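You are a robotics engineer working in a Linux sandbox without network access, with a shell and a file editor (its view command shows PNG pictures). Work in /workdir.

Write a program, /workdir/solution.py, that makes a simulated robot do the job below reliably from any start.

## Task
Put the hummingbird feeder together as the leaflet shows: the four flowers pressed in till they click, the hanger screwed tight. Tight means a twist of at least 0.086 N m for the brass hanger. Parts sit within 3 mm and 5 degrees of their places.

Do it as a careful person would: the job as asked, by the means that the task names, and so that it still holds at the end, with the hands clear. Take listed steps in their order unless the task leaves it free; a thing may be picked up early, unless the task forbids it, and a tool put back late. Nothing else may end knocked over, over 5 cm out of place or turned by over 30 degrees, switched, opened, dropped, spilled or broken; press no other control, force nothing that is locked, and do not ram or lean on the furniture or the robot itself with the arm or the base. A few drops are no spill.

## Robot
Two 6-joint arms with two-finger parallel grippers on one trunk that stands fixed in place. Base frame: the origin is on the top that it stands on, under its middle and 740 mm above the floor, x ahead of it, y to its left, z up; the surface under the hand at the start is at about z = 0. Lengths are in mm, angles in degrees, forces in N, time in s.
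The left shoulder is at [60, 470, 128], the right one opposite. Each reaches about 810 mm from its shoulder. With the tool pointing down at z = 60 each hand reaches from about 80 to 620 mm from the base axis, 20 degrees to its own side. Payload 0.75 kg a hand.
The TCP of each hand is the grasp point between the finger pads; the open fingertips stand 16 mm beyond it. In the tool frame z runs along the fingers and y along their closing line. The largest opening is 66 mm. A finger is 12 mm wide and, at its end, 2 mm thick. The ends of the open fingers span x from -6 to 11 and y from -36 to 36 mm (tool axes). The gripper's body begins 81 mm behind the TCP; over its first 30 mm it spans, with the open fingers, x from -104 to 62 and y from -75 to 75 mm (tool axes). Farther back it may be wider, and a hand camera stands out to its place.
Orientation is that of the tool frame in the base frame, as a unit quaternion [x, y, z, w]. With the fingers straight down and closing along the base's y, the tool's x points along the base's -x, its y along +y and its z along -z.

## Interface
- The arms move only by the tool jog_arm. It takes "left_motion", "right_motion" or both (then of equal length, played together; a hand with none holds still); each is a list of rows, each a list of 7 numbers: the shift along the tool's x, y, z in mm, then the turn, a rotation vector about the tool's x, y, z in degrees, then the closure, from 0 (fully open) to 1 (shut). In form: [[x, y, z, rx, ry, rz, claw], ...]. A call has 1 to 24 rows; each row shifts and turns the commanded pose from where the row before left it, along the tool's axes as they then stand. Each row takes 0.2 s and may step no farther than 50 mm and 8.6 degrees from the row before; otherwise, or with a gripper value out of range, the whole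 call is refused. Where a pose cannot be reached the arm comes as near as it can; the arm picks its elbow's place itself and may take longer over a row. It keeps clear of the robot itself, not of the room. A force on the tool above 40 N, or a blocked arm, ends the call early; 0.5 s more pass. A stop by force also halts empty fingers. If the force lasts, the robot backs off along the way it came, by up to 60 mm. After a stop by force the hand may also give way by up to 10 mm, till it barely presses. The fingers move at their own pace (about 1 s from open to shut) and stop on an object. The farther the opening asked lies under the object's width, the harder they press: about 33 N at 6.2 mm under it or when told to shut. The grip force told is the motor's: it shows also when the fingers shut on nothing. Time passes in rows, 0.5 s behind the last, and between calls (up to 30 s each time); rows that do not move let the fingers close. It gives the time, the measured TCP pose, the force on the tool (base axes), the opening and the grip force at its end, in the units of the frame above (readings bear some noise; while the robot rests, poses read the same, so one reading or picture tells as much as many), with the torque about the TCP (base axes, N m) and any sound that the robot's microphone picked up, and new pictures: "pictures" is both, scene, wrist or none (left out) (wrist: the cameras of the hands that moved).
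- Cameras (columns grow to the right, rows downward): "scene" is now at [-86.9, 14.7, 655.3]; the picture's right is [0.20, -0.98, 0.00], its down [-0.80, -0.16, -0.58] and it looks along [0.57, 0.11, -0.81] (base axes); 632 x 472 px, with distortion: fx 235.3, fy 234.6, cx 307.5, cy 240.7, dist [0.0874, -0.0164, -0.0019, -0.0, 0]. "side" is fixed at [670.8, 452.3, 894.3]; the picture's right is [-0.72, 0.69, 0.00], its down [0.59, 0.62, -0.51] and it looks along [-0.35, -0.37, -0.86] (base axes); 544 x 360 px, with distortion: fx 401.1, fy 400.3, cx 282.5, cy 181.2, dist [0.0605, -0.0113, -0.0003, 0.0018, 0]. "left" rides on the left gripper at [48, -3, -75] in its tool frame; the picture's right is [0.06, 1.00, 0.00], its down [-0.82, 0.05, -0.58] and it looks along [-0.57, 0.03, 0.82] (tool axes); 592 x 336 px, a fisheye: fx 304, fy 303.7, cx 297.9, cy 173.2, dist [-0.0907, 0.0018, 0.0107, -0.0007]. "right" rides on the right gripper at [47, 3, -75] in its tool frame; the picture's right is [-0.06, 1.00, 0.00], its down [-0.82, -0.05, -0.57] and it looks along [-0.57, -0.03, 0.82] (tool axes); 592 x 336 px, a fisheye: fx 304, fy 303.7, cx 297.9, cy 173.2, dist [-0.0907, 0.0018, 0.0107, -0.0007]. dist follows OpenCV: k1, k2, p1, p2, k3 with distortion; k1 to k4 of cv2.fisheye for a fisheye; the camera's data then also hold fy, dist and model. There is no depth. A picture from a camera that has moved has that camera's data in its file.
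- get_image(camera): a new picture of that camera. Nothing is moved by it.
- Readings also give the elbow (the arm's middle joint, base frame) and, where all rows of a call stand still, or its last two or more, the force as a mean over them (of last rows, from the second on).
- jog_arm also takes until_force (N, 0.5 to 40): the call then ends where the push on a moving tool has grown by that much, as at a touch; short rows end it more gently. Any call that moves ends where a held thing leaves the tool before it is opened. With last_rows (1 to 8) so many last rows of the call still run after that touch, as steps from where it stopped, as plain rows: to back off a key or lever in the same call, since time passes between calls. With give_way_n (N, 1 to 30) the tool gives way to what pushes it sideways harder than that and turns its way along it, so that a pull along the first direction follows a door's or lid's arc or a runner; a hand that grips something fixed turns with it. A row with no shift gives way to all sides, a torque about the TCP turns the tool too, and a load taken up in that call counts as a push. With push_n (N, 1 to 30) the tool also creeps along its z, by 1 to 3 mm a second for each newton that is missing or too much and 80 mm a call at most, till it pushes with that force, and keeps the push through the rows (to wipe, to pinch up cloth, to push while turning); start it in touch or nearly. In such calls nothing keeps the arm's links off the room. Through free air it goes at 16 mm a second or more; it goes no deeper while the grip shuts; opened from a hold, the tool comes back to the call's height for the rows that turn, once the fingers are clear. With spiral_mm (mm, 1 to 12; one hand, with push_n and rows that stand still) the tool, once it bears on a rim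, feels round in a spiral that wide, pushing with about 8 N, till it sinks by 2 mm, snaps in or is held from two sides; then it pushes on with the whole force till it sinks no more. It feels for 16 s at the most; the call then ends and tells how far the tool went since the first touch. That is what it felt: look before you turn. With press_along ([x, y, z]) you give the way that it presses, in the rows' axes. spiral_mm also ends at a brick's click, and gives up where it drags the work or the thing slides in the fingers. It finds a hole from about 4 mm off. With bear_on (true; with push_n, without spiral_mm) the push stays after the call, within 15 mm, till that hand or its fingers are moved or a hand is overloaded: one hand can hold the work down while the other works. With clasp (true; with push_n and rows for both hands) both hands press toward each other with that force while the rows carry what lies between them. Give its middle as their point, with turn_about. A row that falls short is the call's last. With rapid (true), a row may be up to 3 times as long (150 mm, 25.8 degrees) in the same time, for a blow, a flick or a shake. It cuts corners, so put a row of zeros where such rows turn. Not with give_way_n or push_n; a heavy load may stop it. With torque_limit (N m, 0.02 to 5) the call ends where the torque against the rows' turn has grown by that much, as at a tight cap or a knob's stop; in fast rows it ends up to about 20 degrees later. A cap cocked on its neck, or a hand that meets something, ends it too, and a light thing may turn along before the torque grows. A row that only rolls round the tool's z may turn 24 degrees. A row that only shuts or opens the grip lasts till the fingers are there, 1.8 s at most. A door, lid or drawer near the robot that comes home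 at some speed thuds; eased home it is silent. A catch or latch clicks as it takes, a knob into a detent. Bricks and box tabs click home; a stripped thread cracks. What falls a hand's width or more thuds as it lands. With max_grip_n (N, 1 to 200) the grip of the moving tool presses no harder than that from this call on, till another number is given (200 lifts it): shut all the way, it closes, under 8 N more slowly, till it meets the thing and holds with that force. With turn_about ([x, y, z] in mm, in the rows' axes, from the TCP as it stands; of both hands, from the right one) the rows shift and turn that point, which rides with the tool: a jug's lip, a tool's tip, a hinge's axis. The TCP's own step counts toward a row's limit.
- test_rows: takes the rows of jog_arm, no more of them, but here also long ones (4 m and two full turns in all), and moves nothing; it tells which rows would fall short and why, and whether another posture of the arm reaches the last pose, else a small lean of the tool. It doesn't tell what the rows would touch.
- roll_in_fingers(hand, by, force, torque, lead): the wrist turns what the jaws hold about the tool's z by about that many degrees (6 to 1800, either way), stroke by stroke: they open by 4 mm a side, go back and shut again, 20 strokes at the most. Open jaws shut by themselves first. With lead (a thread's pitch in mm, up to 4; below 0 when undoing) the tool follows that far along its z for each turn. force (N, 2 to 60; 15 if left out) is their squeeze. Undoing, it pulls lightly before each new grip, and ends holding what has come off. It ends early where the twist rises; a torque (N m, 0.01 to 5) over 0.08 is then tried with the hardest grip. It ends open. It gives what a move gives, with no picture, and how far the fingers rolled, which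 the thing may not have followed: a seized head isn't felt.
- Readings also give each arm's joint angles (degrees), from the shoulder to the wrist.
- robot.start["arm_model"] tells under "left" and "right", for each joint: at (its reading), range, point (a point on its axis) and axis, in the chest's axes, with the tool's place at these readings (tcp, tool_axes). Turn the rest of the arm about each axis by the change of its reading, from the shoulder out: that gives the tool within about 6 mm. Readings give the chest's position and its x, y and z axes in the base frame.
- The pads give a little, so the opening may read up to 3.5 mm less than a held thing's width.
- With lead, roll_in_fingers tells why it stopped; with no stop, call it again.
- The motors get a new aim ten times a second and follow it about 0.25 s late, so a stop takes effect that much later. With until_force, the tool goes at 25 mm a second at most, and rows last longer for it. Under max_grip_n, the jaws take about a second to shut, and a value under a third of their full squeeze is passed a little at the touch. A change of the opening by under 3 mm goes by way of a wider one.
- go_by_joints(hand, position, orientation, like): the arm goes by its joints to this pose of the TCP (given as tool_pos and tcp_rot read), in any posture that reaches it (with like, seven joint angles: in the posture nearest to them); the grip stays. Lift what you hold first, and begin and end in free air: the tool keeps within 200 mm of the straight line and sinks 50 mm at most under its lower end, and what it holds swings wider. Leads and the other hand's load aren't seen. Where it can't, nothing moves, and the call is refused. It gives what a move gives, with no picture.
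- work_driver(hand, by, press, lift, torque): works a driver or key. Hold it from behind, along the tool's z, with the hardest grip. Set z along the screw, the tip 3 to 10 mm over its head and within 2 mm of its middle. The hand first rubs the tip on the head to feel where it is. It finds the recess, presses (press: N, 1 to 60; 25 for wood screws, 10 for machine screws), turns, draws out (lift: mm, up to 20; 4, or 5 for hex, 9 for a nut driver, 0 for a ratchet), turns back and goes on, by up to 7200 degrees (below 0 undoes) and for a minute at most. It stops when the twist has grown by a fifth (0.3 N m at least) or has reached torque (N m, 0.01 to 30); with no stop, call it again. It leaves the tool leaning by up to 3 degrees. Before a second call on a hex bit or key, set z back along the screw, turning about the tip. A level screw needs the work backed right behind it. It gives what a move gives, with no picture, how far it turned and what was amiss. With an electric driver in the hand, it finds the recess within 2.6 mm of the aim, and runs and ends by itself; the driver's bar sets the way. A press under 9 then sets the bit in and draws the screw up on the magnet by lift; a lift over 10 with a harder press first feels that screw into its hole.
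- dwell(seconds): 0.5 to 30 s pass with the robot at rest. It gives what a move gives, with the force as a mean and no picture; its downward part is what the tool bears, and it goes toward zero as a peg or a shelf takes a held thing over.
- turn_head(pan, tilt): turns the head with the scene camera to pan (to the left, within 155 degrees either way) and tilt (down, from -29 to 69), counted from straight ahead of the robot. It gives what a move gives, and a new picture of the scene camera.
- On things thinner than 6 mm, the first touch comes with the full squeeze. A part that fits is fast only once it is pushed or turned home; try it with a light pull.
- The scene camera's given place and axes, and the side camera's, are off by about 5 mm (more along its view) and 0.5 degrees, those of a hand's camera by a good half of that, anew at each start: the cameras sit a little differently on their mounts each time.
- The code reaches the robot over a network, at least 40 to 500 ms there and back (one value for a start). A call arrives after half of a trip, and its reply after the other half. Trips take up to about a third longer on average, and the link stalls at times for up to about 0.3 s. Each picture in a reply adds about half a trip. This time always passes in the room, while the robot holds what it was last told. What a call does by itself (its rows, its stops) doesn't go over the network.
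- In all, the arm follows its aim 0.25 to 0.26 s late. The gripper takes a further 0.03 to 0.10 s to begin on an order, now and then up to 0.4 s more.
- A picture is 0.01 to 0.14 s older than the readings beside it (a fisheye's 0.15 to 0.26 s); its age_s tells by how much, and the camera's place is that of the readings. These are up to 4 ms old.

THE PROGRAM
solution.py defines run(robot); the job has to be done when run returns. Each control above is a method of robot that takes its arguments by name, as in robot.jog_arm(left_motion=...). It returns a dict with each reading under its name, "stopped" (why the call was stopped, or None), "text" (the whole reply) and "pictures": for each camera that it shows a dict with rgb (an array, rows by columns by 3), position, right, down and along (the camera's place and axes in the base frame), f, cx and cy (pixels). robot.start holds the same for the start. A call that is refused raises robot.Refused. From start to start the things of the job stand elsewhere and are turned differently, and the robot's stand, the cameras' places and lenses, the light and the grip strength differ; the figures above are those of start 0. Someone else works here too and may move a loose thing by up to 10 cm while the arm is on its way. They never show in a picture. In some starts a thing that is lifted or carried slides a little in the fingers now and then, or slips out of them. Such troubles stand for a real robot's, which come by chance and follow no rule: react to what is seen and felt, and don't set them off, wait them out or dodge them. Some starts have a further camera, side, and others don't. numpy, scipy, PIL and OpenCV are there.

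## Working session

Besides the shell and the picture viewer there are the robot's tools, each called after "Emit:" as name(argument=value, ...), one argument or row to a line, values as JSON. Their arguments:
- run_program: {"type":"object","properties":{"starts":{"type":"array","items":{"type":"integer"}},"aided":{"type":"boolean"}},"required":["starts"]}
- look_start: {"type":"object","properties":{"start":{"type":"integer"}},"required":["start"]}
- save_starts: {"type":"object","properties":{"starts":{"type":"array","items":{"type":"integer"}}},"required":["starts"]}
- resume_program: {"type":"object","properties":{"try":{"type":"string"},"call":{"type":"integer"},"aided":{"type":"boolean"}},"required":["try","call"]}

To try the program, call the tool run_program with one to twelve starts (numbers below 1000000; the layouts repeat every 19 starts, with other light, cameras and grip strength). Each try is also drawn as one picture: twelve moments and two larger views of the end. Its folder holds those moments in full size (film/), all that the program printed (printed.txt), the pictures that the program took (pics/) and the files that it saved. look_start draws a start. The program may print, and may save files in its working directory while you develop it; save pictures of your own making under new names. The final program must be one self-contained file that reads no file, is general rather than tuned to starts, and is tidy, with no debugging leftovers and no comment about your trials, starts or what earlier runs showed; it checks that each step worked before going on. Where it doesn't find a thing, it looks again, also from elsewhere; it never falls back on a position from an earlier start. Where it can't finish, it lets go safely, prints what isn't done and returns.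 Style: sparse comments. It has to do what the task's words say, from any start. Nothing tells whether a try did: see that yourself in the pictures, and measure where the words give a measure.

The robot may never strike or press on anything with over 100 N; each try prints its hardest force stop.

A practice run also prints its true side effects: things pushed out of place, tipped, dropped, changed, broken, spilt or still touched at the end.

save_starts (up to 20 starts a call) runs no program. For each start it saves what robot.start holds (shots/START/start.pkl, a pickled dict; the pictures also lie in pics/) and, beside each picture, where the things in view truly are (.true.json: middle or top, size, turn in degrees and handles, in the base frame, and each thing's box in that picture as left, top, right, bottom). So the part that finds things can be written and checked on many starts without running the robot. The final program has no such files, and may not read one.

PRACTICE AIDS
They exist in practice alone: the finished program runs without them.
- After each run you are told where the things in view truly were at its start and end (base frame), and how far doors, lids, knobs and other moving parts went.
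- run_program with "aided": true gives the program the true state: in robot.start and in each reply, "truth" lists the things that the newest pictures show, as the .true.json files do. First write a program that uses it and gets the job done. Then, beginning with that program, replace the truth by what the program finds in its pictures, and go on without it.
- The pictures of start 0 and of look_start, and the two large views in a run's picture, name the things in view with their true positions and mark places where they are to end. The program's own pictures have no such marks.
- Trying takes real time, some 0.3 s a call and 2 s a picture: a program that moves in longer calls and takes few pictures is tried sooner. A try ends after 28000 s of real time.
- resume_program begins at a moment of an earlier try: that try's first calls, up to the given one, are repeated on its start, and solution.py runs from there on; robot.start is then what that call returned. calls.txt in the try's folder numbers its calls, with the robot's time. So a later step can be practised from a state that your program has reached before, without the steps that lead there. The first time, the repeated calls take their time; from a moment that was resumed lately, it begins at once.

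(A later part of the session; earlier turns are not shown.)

View /workdir/v/a.png

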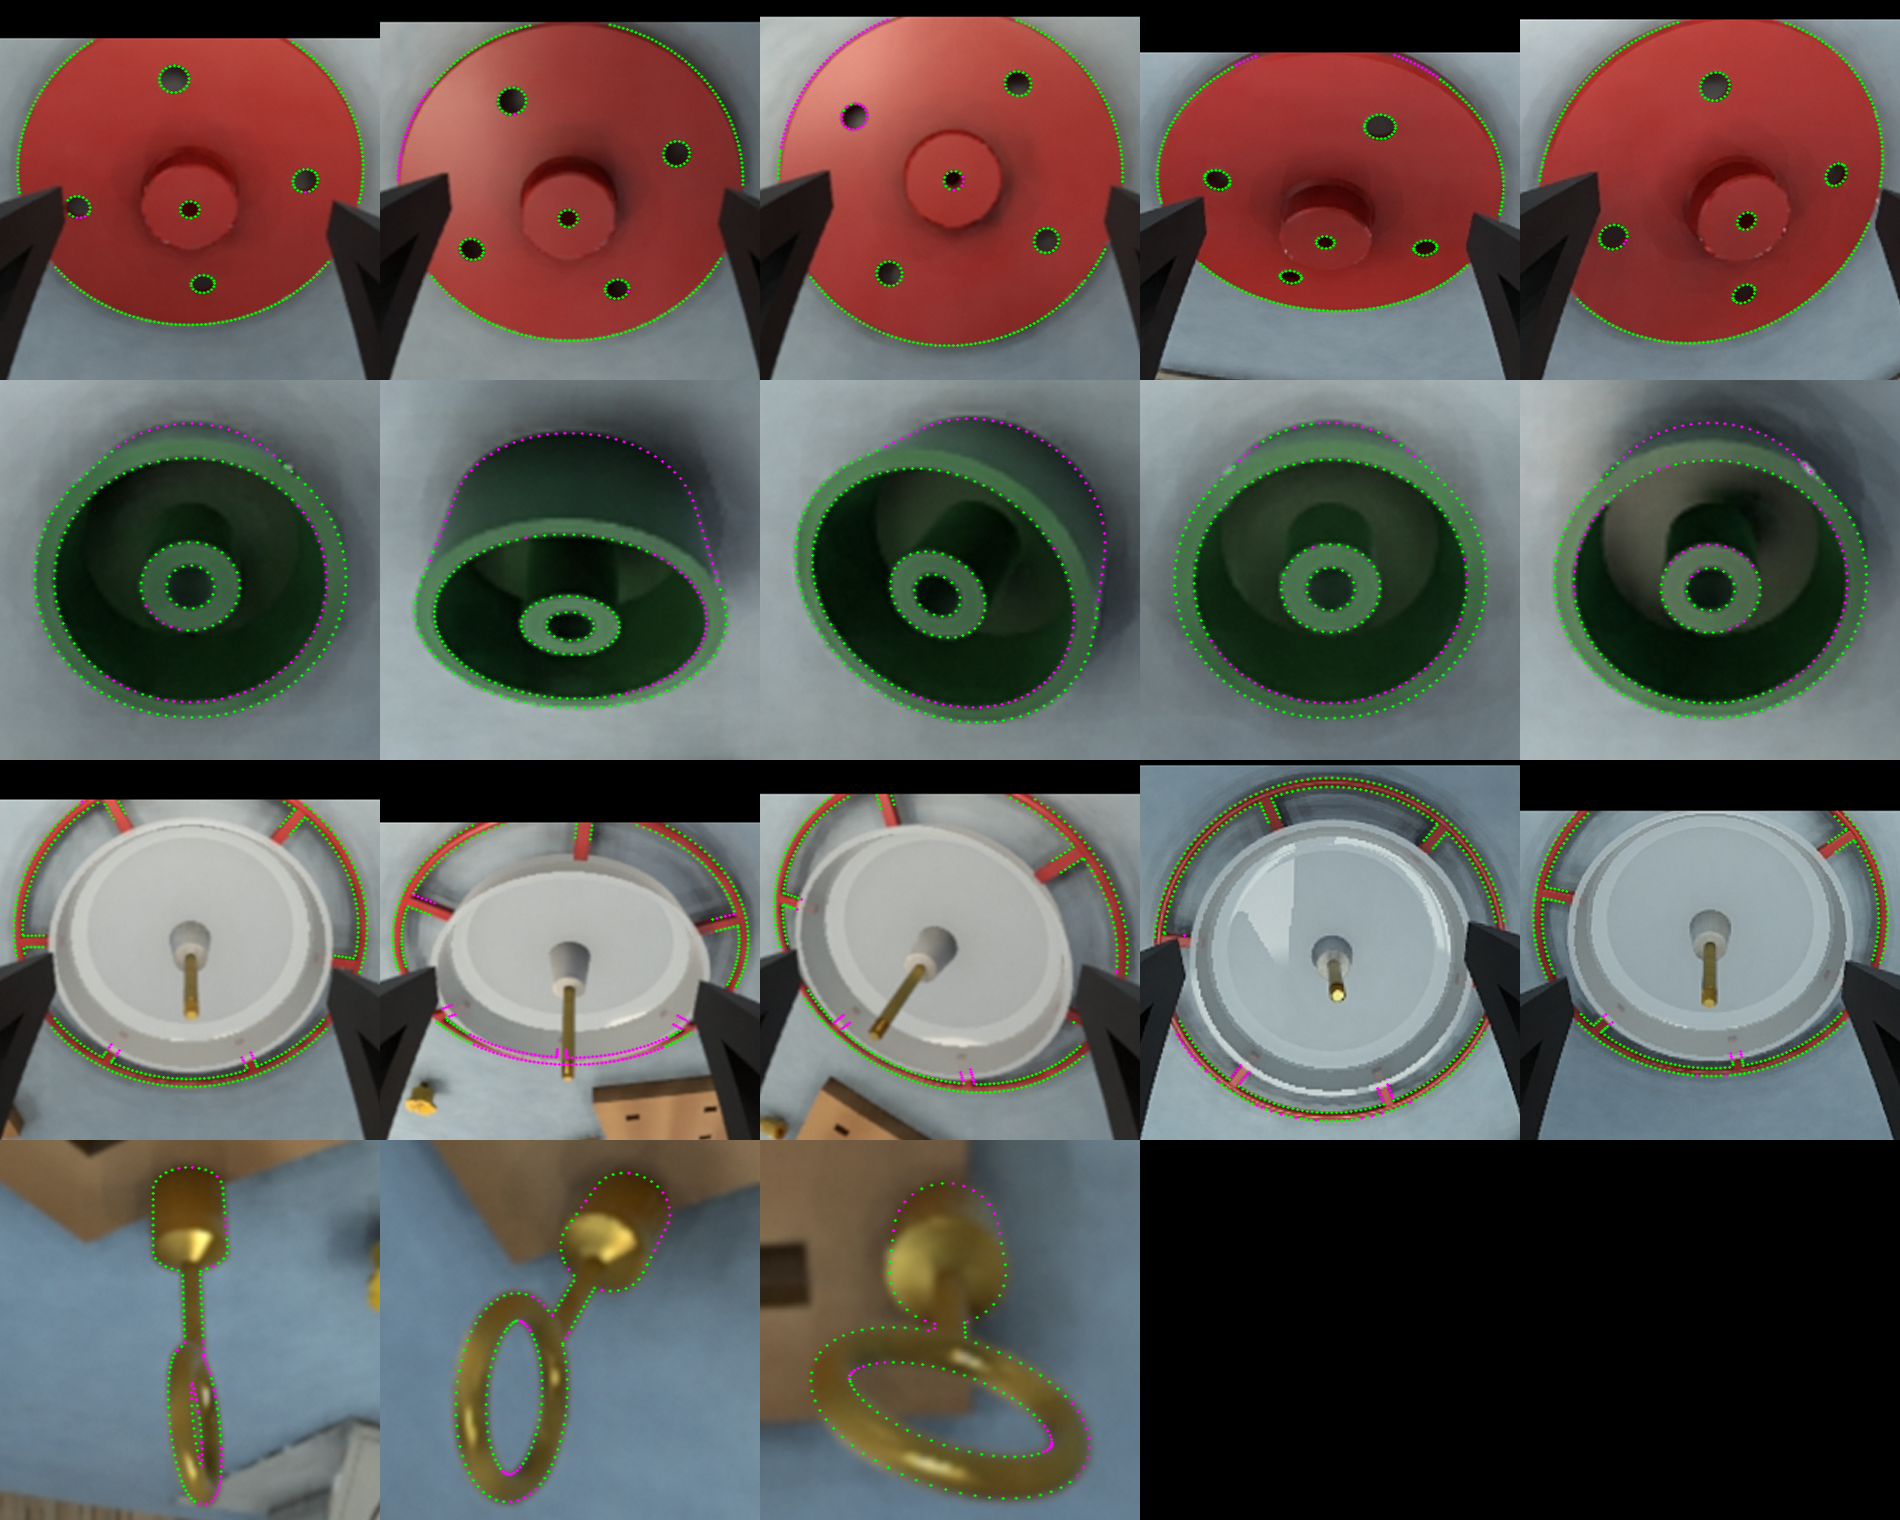

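```bash
cd /workdir; ls; ls src exp runs; wc -l src/*.py exp/*.py shp.py
```

```text
an1.py
exp
kin.py
mont.py
pics
runs
shots
shp.py
solution.py
src
start0
summ.py
t1.py
t2.py
v
exp:
base0.py
e4.py
logger.py

runs:
002_start2
003_start2
003_start5
005_start12
005_start16
006_start16
006_start22
006_start26
006_start7

src:
a_geom.py
b_vision.py
c_arm.py
  100 src/a_geom.py
  196 src/b_vision.py
  145 src/c_arm.py
   42 exp/base0.py
   52 exp/e4.py
   22 exp/logger.py
   73 shp.py
  630 total
```

```bash
cd /workdir; cat src/a_geom.py src/b_vision.py src/c_arm.py
```

```text
"""Assembles the hummingbird feeder: cover, four flowers, ant guard cup, brass hanger."""
import itertools

import cv2
import numpy as np
from scipy import ndimage
from scipy.spatial.transform import Rotation

EX, EY, UP = np.eye(3)


# ---------------------------------------------------------------- geometry

def norm(v):
    return np.linalg.norm(v, axis=-1)


def unit(v):
    v = np.asarray(v, float)
    return v / (norm(v)[..., None] + 1e-12)


def turn(axis, degrees):
    return Rotation.from_rotvec(unit(axis) * np.radians(degrees)).as_matrix()


def exp(rotvec):
    return Rotation.from_rotvec(rotvec).as_matrix()


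def log(R):
    return Rotation.from_matrix(R).as_rotvec()


def angle(a, b):
    return np.degrees(np.arccos(np.clip(unit(a) @ unit(b), -1, 1)))


def swing(a, b):
    """The smallest rotation that takes direction a to direction b."""
    axis = np.cross(a, b)
    if norm(axis) < 1e-9:
        axis = np.cross(a, [0.6, 0.7, 0.39])
    return turn(axis, angle(a, b))


def heading(v):
    return np.degrees(np.arctan2(v[1], v[0]))


def level(degrees):
    return turn(UP, degrees)[:, 0]


def wrap(degrees, period=360):
    return (degrees + period / 2) % period - period / 2


class Pose:
    def __init__(self, p=(0, 0, 0), R=None):
        self.p = np.array(p, float)
        self.R = np.eye(3) if R is None else np.array(R, float)

    def __mul__(self, other):
        return Pose(self(other.p), self.R @ other.R)

    def __call__(self, points):
        return np.asarray(points, float) @ self.R.T + self.p

    def inv(self):
        return Pose(-self.R.T @ self.p, self.R.T)

    def shifted(self, by):
        return Pose(self.p + by, self.R)

    def turned(self, R, about):
        return Pose(about + R @ (self.p - about), R @ self.R)

    def error_to(self, other):
        return np.r_[other.p - self.p, log(other.R @ self.R.T)]

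    def moved(self, step):
        return Pose(self.p + step[:3], exp(step[3:]) @ self.R)

    @property
    def axis(self):
        return self.R[:, 2]


def circle(r, z=0.0, n=48, at=(0, 0)):
    a = np.arange(n) * 2 * np.pi / n
    return np.c_[at[0] + r * np.cos(a), at[1] + r * np.sin(a), np.full(n, z)]


def lathe(*profile, n=48):
    return np.vstack([circle(r, z, n) for r, z in profile])


def rod(a, b, n):
    return np.linspace(np.array(a, float), np.array(b, float), n)


# ---------------------------------------------------------------- pictures

# Linear colour measures that fall off where a part of that colour ends.
CHANNELS = {'red': (1, -1, 0), 'green': (-0.5, 1, -0.5), 'yellow': (-0.3, 1, -0.85), 'dark': (-0.2, -0.3, -0.5)}


class View:
    """A picture with its camera's pose, and a mask of the pixels that tell nothing."""

    def __init__(self, picture, pose=None):
        self.rgb = picture['rgb'].astype(np.float32)
        self.f = np.array([picture['f'], picture.get('fy', picture['f'])])
        self.centre = np.array([picture['cx'], picture['cy']])
        self.dist = np.r_[picture.get('dist', []), np.zeros(5)][:5]
        self.fisheye = picture.get('model') == 'fisheye'
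        axes = np.array([picture['right'], picture['down'], picture['along']]).T
        self.pose = pose or Pose(picture['position'], Rotation.from_matrix(axes).as_matrix())
        self.hidden = np.zeros(self.rgb.shape[:2], np.uint8)
        self.light = float(np.percentile(self.rgb.max(axis=2), 80))
        self.cache = {}

    def project(self, points):
        return self.pixels(self.pose.inv()(points))

    def pixels(self, rays):
        x, y, z = np.moveaxis(rays, -1, 0)
        k = self.dist
        if self.fisheye:
            r = np.hypot(x, y) + 1e-12
            t = np.minimum(np.arctan2(r, z), 1.6)
            s = t * np.polyval([k[3], k[2], k[1], k[0], 1], t * t) / r
            return np.stack([x * s, y * s], -1) * self.f + self.centre
        z = np.maximum(z, 1e-3)
        x, y = x / z, y / z
        r2 = np.minimum(x * x + y * y, 3)
        s = np.polyval([k[4], k[1], k[0], 1], r2)
        return np.stack([x * s + 2 * k[2] * x * y + k[3] * (r2 + 2 * x * x),
                         y * s + 2 * k[3] * x * y + k[2] * (r2 + 2 * y * y)], -1) * self.f + self.centre

    def rays(self, uv):
        m = ((np.asarray(uv, float) - self.centre) / self.f).reshape(-1, 1, 2)
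        if self.fisheye:
            m = cv2.fisheye.undistortPoints(m, np.eye(3), self.dist[:4])
        else:
            m = cv2.undistortPoints(m, np.eye(3), self.dist)
        rays = unit(np.c_[m[:, 0], np.ones(len(m))]) @ self.pose.R.T
        return rays.reshape(np.shape(uv)[:-1] + (3,))

    def on_plane(self, uv, z):
        rays = self.rays(uv)
        return self.pose.p + rays * ((z - self.pose.p[2]) / np.minimum(rays[..., 2:], -0.02))

    def channel(self, colour):
        if colour not in self.cache:
            self.cache[colour] = self.rgb @ np.float32(CHANNELS[colour]) / self.light
        return self.cache[colour]

    def mask(self, colour):
        if (colour, 'mask') not in self.cache:
            r, g, b = np.moveaxis(cv2.GaussianBlur(self.rgb, (0, 0), 0.6), -1, 0)
            floor = 0.05 * self.light
            if colour == 'red':
                found = (r > 1.9 * g + floor) & (r > 1.6 * b + floor)
            elif colour == 'green':
                found = (g > 1.15 * r + floor / 2) & (g > 1.1 * b + floor / 2)
            else:
                found = (g > 1.75 * b + floor) & (g > 0.56 * r) & (r > 0.95 * g)
            self.cache[colour, 'mask'] = found.astype(np.uint8)
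        return self.cache[colour, 'mask']

    def sample(self, image, uv, outside=0):
        uv = np.float32(uv).reshape(len(uv), -1, 2)
        values = cv2.remap(image, uv, None, cv2.INTER_LINEAR, borderMode=cv2.BORDER_CONSTANT, borderValue=outside)
        return values[:, 0] if uv.shape[1] == 1 else values

    def shows(self, uv):
        return self.sample(self.hidden, uv, outside=255) == 0

    def hide(self, points, margin=2, mask=None):
        mask = self.hidden if mask is None else mask
        uv = np.clip(self.project(points), -3000, 3000)
        hull = cv2.convexHull(np.int32(np.round(uv)))
        cv2.fillConvexPoly(mask, hull, 255)
        if margin:
            cv2.polylines(mask, [hull], True, 255, 2 * margin + 1)


class Shape:
    """A part's model: convex pieces and tubes give its outline, rims are round edges within it."""

    def __init__(self, colour, hulls=(), tubes=(), rims=()):
        self.colour, self.hulls, self.tubes, self.rims = colour, list(hulls), list(tubes), list(rims)
        self.points = np.vstack(self.hulls + [line for line, _ in self.tubes])
        self.middle = (self.points.min(axis=0) + self.points.max(axis=0)) / 2

    def edges(self, eye, step):
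        """Edge points seen from the eye, about step radians apart, and their outward normals."""
        look = swing(UP, self.middle - eye)
        found, fences = [], []
        for hull in self.hulls:
            local = (hull - eye) @ look
            corners = hull[cv2.convexHull(np.float32(1e3 * local[:, :2] / local[:, 2:]), returnPoints=False)[:, 0]]
            after = np.roll(corners, -1, axis=0)
            normals = np.cross(unit(after - eye), unit(corners - eye))
            ends = np.cumsum(norm(normals))
            at = np.arange(step / 2, ends[-1], step)
            k = np.searchsorted(ends, at)
            back = ((ends[k] - at) / norm(normals)[k])[:, None]
            fences.append(unit(normals))
            found.append((after[k] + back * (corners[k] - after[k]), fences[-1][k]))
        for line, radius in self.tubes:
            every = max(1, int(step * norm(line[0] - eye) / norm(line[1] - line[0]) + 0.5))
            side = unit(np.cross(np.gradient(line, axis=0), line - eye))[::every]
            found += [(line[::every] + radius * s, s) for s in (side, -side)]
        points, normals = (np.vstack(x) for x in zip(*found))
        beside = unit(unit(points - eye) + 0.15 * step * normals)
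        free = np.ones(len(points), bool)
        for fence in fences:
            free &= (beside @ fence.T).max(axis=1) > 0
        for line, radius in self.tubes:
            free &= (beside @ unit(line - eye).T < np.cos(radius / norm(line - eye))).all(axis=1)
        found = [(points[free], normals[free])]
        for x, y, z, radius, outward, depth in self.rims:
            if eye[2] - z > 0.3 * norm(eye - [x, y, z]):
                radial = circle(1, n=max(10, int(2 * np.pi * radius / norm(eye - [x, y, z]) / step)))
                ring = [x, y, z] + radius * radial
                ring[:, 2] -= depth * (((eye - ring) * radial).sum(axis=1) < 0)
                found.append((ring, outward * unit(np.cross(np.cross(UP, radial), eye - ring))))
        return tuple(np.vstack(x) for x in zip(*found))


def find_edges(view, shape, pose, reach, step, hidden):
    """Model edge points, their normals, and how many pixels off the picture has them (nan if nowhere)."""
    camera = pose.inv() * view.pose
    f = view.f[0]
    points, normals = shape.edges(camera.p, step / f)
    offsets = np.arange(-reach - 2.5, reach + 2.6, 0.5)
    uv = view.pixels((unit(points - camera.p)[:, None] + normals[:, None] * offsets[:, None] / f) @ camera.R)
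    blind = view.sample(hidden, uv, outside=255) > 0
    seen = ~blind[:, len(offsets) // 2 - 3:len(offsets) // 2 + 4].any(axis=1)
    if not seen.any():
        return points[seen], normals[seen], np.zeros(0)
    profile = view.sample(view.channel(shape.colour), uv[seen])
    drop = np.zeros_like(profile)
    drop[:, 2:-2] = profile[:, :-4] - profile[:, 4:]
    usable = ~ndimage.maximum_filter1d(blind[seen], 7, axis=1) & (abs(offsets) <= reach)
    if shape.colour != 'dark':
        coloured = view.sample(view.mask(shape.colour) * np.uint8(255), uv[seen]) > 60
        usable &= np.roll(ndimage.maximum_filter1d(coloured, 7, axis=1), 2, axis=1)
    usable &= drop >= ndimage.maximum_filter1d(drop, 3, axis=1)
    best = np.argmax(drop * usable / (1 + (offsets / reach) ** 2), axis=1)
    rows = np.arange(len(best))
    near = np.clip(best[:, None] + np.arange(-3, 4), 0, len(offsets) - 1)
    weight = np.maximum(drop[rows[:, None], near] - 0.5 * drop[rows, best][:, None], 0) + 1e-9
    off = (weight * offsets[near]).sum(axis=1) / weight.sum(axis=1)
    off[~usable[rows, best] | (drop[rows, best] < 0.04)] = np.nan
    return points[seen], normals[seen], off


class Fit:
    def __init__(self, pose, share=0.0, count=0, spread=9.0, info=None):
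        self.pose, self.share, self.count, self.spread, self.info = pose, share, count, spread, info

    def good(self, share=0.6, count=20):
        return self.share >= share and self.count >= count


def fit(view, shape, guess, reach=10, slack=(15, 15, 15), tilt=6, spin=30, hidden=None, step=3):
    """Moves the model from the guess onto the picture's edges. Slack is in mm, tilt and spin in degrees."""
    hidden = view.hidden if hidden is None else hidden
    along = np.outer(guess.axis, guess.axis)
    prior = np.zeros((6, 6))
    prior[:3, :3] = np.diag(1 / np.square(np.ones(3) * slack))
    prior[3:, 3:] = (np.eye(3) - along) / np.radians(tilt) ** 2 + along / np.radians(spin) ** 2
    centre = Pose(shape.middle)
    guess = guess * centre
    pose, result = guess, Fit(guess * centre.inv())
    for span in [r for r in (24, 24, 16, 10, 10, 6, 4) if r <= reach] + [3, 2, 2]:
        points, normals, off = find_edges(view, shape, pose * centre.inv(), span, step, hidden)
        ok = np.isfinite(off)
        if ok.sum() < 8:
            return Fit(guess * centre.inv())
        arms, normals, off = (points[ok] - shape.middle) @ pose.R.T, normals[ok] @ pose.R.T, off[ok]
        J = np.c_[normals, np.cross(arms, normals)] * (view.f[0] / norm(arms + pose.p - view.pose.p))[:, None]
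        move, noise = np.zeros(6), max(0.5, span / 4)
        for scale in (2, 1, 0.7, 0.5):
            weight = 1 / (1 + ((off - J @ move) / (scale * span / 2.5)) ** 2) ** 2 / noise ** 2
            info = J.T @ (J * weight[:, None])
            move = np.linalg.solve(info + prior, J.T @ (weight * off) + prior @ pose.error_to(guess))
        pose = pose.moved(move)
        miss = abs(off - J @ move)
        close = miss < 1
        result = Fit(pose * centre.inv(), close.sum() / len(ok), close.sum(), np.median(miss), info)
    return result


# ---------------------------------------------------------------- arms

BAND = np.radians([0.3, 0.42, 0.42, 0.16, 0.15, 0.3])
SAG = np.radians([0.0, 0.0, 0.0, 0.0, 0.0, 0.0])
OPENING = 66.0


def about_z(a):
    c, s = np.cos(a), np.sin(a)
    return np.array([[c, -s, 0], [s, c, 0], [0, 0, 1]])


def about_y(a):
    c, s = np.cos(a), np.sin(a)
    return np.array([[c, 0, s], [0, 1, 0], [-s, 0, c]])


def hand_turn(yaw, lean=0.0):
    """Fingers down with the camera facing the way of yaw; lean swings the tips that way too."""
    return turn(UP, yaw) @ turn(EY, 180 - lean)


class Chain:
    """Nominal kinematics of one arm, with all joints at zero when it points straight up."""

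    def __init__(self, model, chest):
        points = np.array(model['point']) + chest
        self.shoulder = points[1]
        upper = points[3] - points[1]
        bend = np.radians(angle(upper, UP) * np.sign(upper[:2] @ (points[5] - points[1])[:2]) - model['at'][1])
        self.upper = norm(upper) * about_y(bend)[:, 2]
        self.fore = norm(points[5] - points[3])
        self.hand = norm(np.array(model['tcp']) + chest - points[5])
        self.limits = np.radians(np.delete(model['range'], 2, axis=0)).T

    def frames(self, q):
        R1 = about_z(q[0])
        R2 = R1 @ about_y(q[1])
        R3 = R2 @ about_y(q[2])
        R5 = R3 @ about_z(q[3]) @ about_y(q[4])
        elbow = self.shoulder + R2 @ self.upper
        wrist = elbow + self.fore * R3[:, 2]
        axes = np.array([UP, R1[:, 1], R1[:, 1], R3[:, 2], R5[:, 1], R5[:, 2]])
        points = np.array([self.shoulder, self.shoulder, elbow, wrist, wrist, wrist])
        return Pose(wrist + self.hand * R5[:, 2], R5 @ about_z(q[5])), axes, points

    def pose(self, q):
        return self.frames(q)[0]

    def jacobian(self, q, point=None):
        pose, axes, points = self.frames(q)
        return np.vstack([np.cross(axes, (pose.p if point is None else point) - points).T, axes.T])

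    def gravity(self, q):
        """How heavily each joint is loaded, with 1 for the arm stretched out level."""
        pose, axes, points = self.frames(q)
        masses = ((points[1] + points[2]) / 2, 0.8, 2), ((points[2] + points[3]) / 2, 0.9, 4), ((points[3] + pose.p) / 2, 0.9, 6)
        load = sum(weight * np.cross(axes, place - points)[:, 2] * (np.arange(6) < joints) for place, weight, joints in masses)
        return load / [1, 1160, 495, 90, 90, 1]

    def joints(self, pose, roll_near=0.0):
        """Joint angles for the pose; out of reach, those that point the stretched arm at it."""
        wrist = pose.p - self.hand * pose.axis - self.shoulder
        a, b, d = norm(self.upper), self.fore, norm(wrist)
        bend = np.arctan2(self.upper[0], self.upper[2])
        q = np.zeros(6)
        q[0] = np.arctan2(wrist[1], wrist[0])
        q[1] = np.arctan2(norm(wrist[:2]), wrist[2]) - np.arccos(np.clip((a * a + d * d - b * b) / (2 * a * d), -1, 1)) - bend
        q[2] = np.arccos(np.clip((d * d - a * a - b * b) / (2 * a * b), -1, 1)) + bend
        W = (about_z(q[0]) @ about_y(q[1] + q[2])).T @ pose.R
        q[3] = np.arctan2(W[1, 2], W[0, 2])
        q[4] = np.arccos(np.clip(W[2, 2], -1, 1))
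        q[5] = roll_near + wrap(np.arctan2(W[2, 1], -W[2, 0]) - roll_near, 2 * np.pi)
        return q


class Arm:
    def __init__(self, robot, side):
        self.robot, self.side = robot, side
        self.chain = Chain(robot.start['arm_model'][side], np.array(robot.start['chest position']))
        self.q = np.zeros(6)
        self.claw = 0.0
        self.take(robot.start)
        self.rebase()

    def take(self, reply):
        self.reply = reply
        self.read = Pose(reply[self.side + '_tool_pos'], Rotation.from_quat(reply[self.side + '_tcp_rot']).as_matrix())
        self.q = self.chain.joints(self.read)
        self.width = reply[self.side + '_grip_width']

    def rebase(self):
        self.aim = self.q + SAG * self.chain.gravity(self.q)
        self.play = np.zeros(6)

    def send(self, aims, wait=0, **options):
        """Runs the command through these joint angles, one to a row."""
        aims = list(aims) + [aims[-1] if len(aims) else self.aim] * wait
        for first in range(0, len(aims), 24):
            rows = []
            for aim in aims[first:first + 24]:
                step = self.chain.pose(self.aim).inv() * self.chain.pose(aim)
                rows.append([float(x) for x in (*step.p, *np.degrees(log(step.R)), self.claw)])
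                self.play = np.clip(self.play + aim - self.aim, -BAND, BAND)
                self.aim = aim
            self.take(self.robot.jog_arm(**{self.side + '_motion': rows}, **options))
            if self.reply['stopped'] or 'out of reach' in self.reply['text']:
                self.rebase()
                return False
        return True

    def between(self, q0, q1, step, spin):
        """Joint angles along a level arc about the shoulder from q0 to q1."""
        chain = self.chain
        a, b = chain.pose(q0), chain.pose(q1)
        ra, rb = a.p - chain.shoulder, b.p - chain.shoulder
        sweep = wrap(heading(rb) - heading(ra))
        rb, axis = turn(UP, -sweep) @ rb, turn(UP, -sweep) @ b.axis
        n = max(1, int(np.ceil(norm(b.p - a.p) / step)))
        while True:
            path = []
            for t in np.arange(1, n + 1) / n:
                around = turn(UP, t * sweep)
                q = chain.joints(Pose(chain.shoulder + around @ (ra + t * (rb - ra)),
                                      swing(UP, around @ (a.axis + t * (axis - a.axis)))))
                q[5] = q0[5] + t * (q1[5] - q0[5])
                path.append(q)
            path[-1] = q1
            poses = [a] + [chain.pose(q) for q in path]
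            steps = np.array([p.error_to(r) for p, r in zip(poses, poses[1:])])
            excess = max(norm(steps[:, :3]).max() / min(1.3 * step, 48), np.degrees(norm(steps[:, 3:])).max() / spin)
            if excess <= 1 or n > 150:
                return path
            n = max(n + 1, int(n * excess))

    def aim_for(self, q):
        """The command that should bring the joints to q against sag and friction."""
        change = q - self.q
        play = np.where(abs(change) > np.radians(0.04), BAND * np.sign(change), self.play)
        return self.aim + change + play - self.play + SAG * (self.chain.gravity(q) - self.chain.gravity(self.q))

    def go(self, q, step=35, spin=8.0, wait=0, **options):
        return self.send(self.between(self.aim, self.aim_for(q), step, spin), wait, **options)
```

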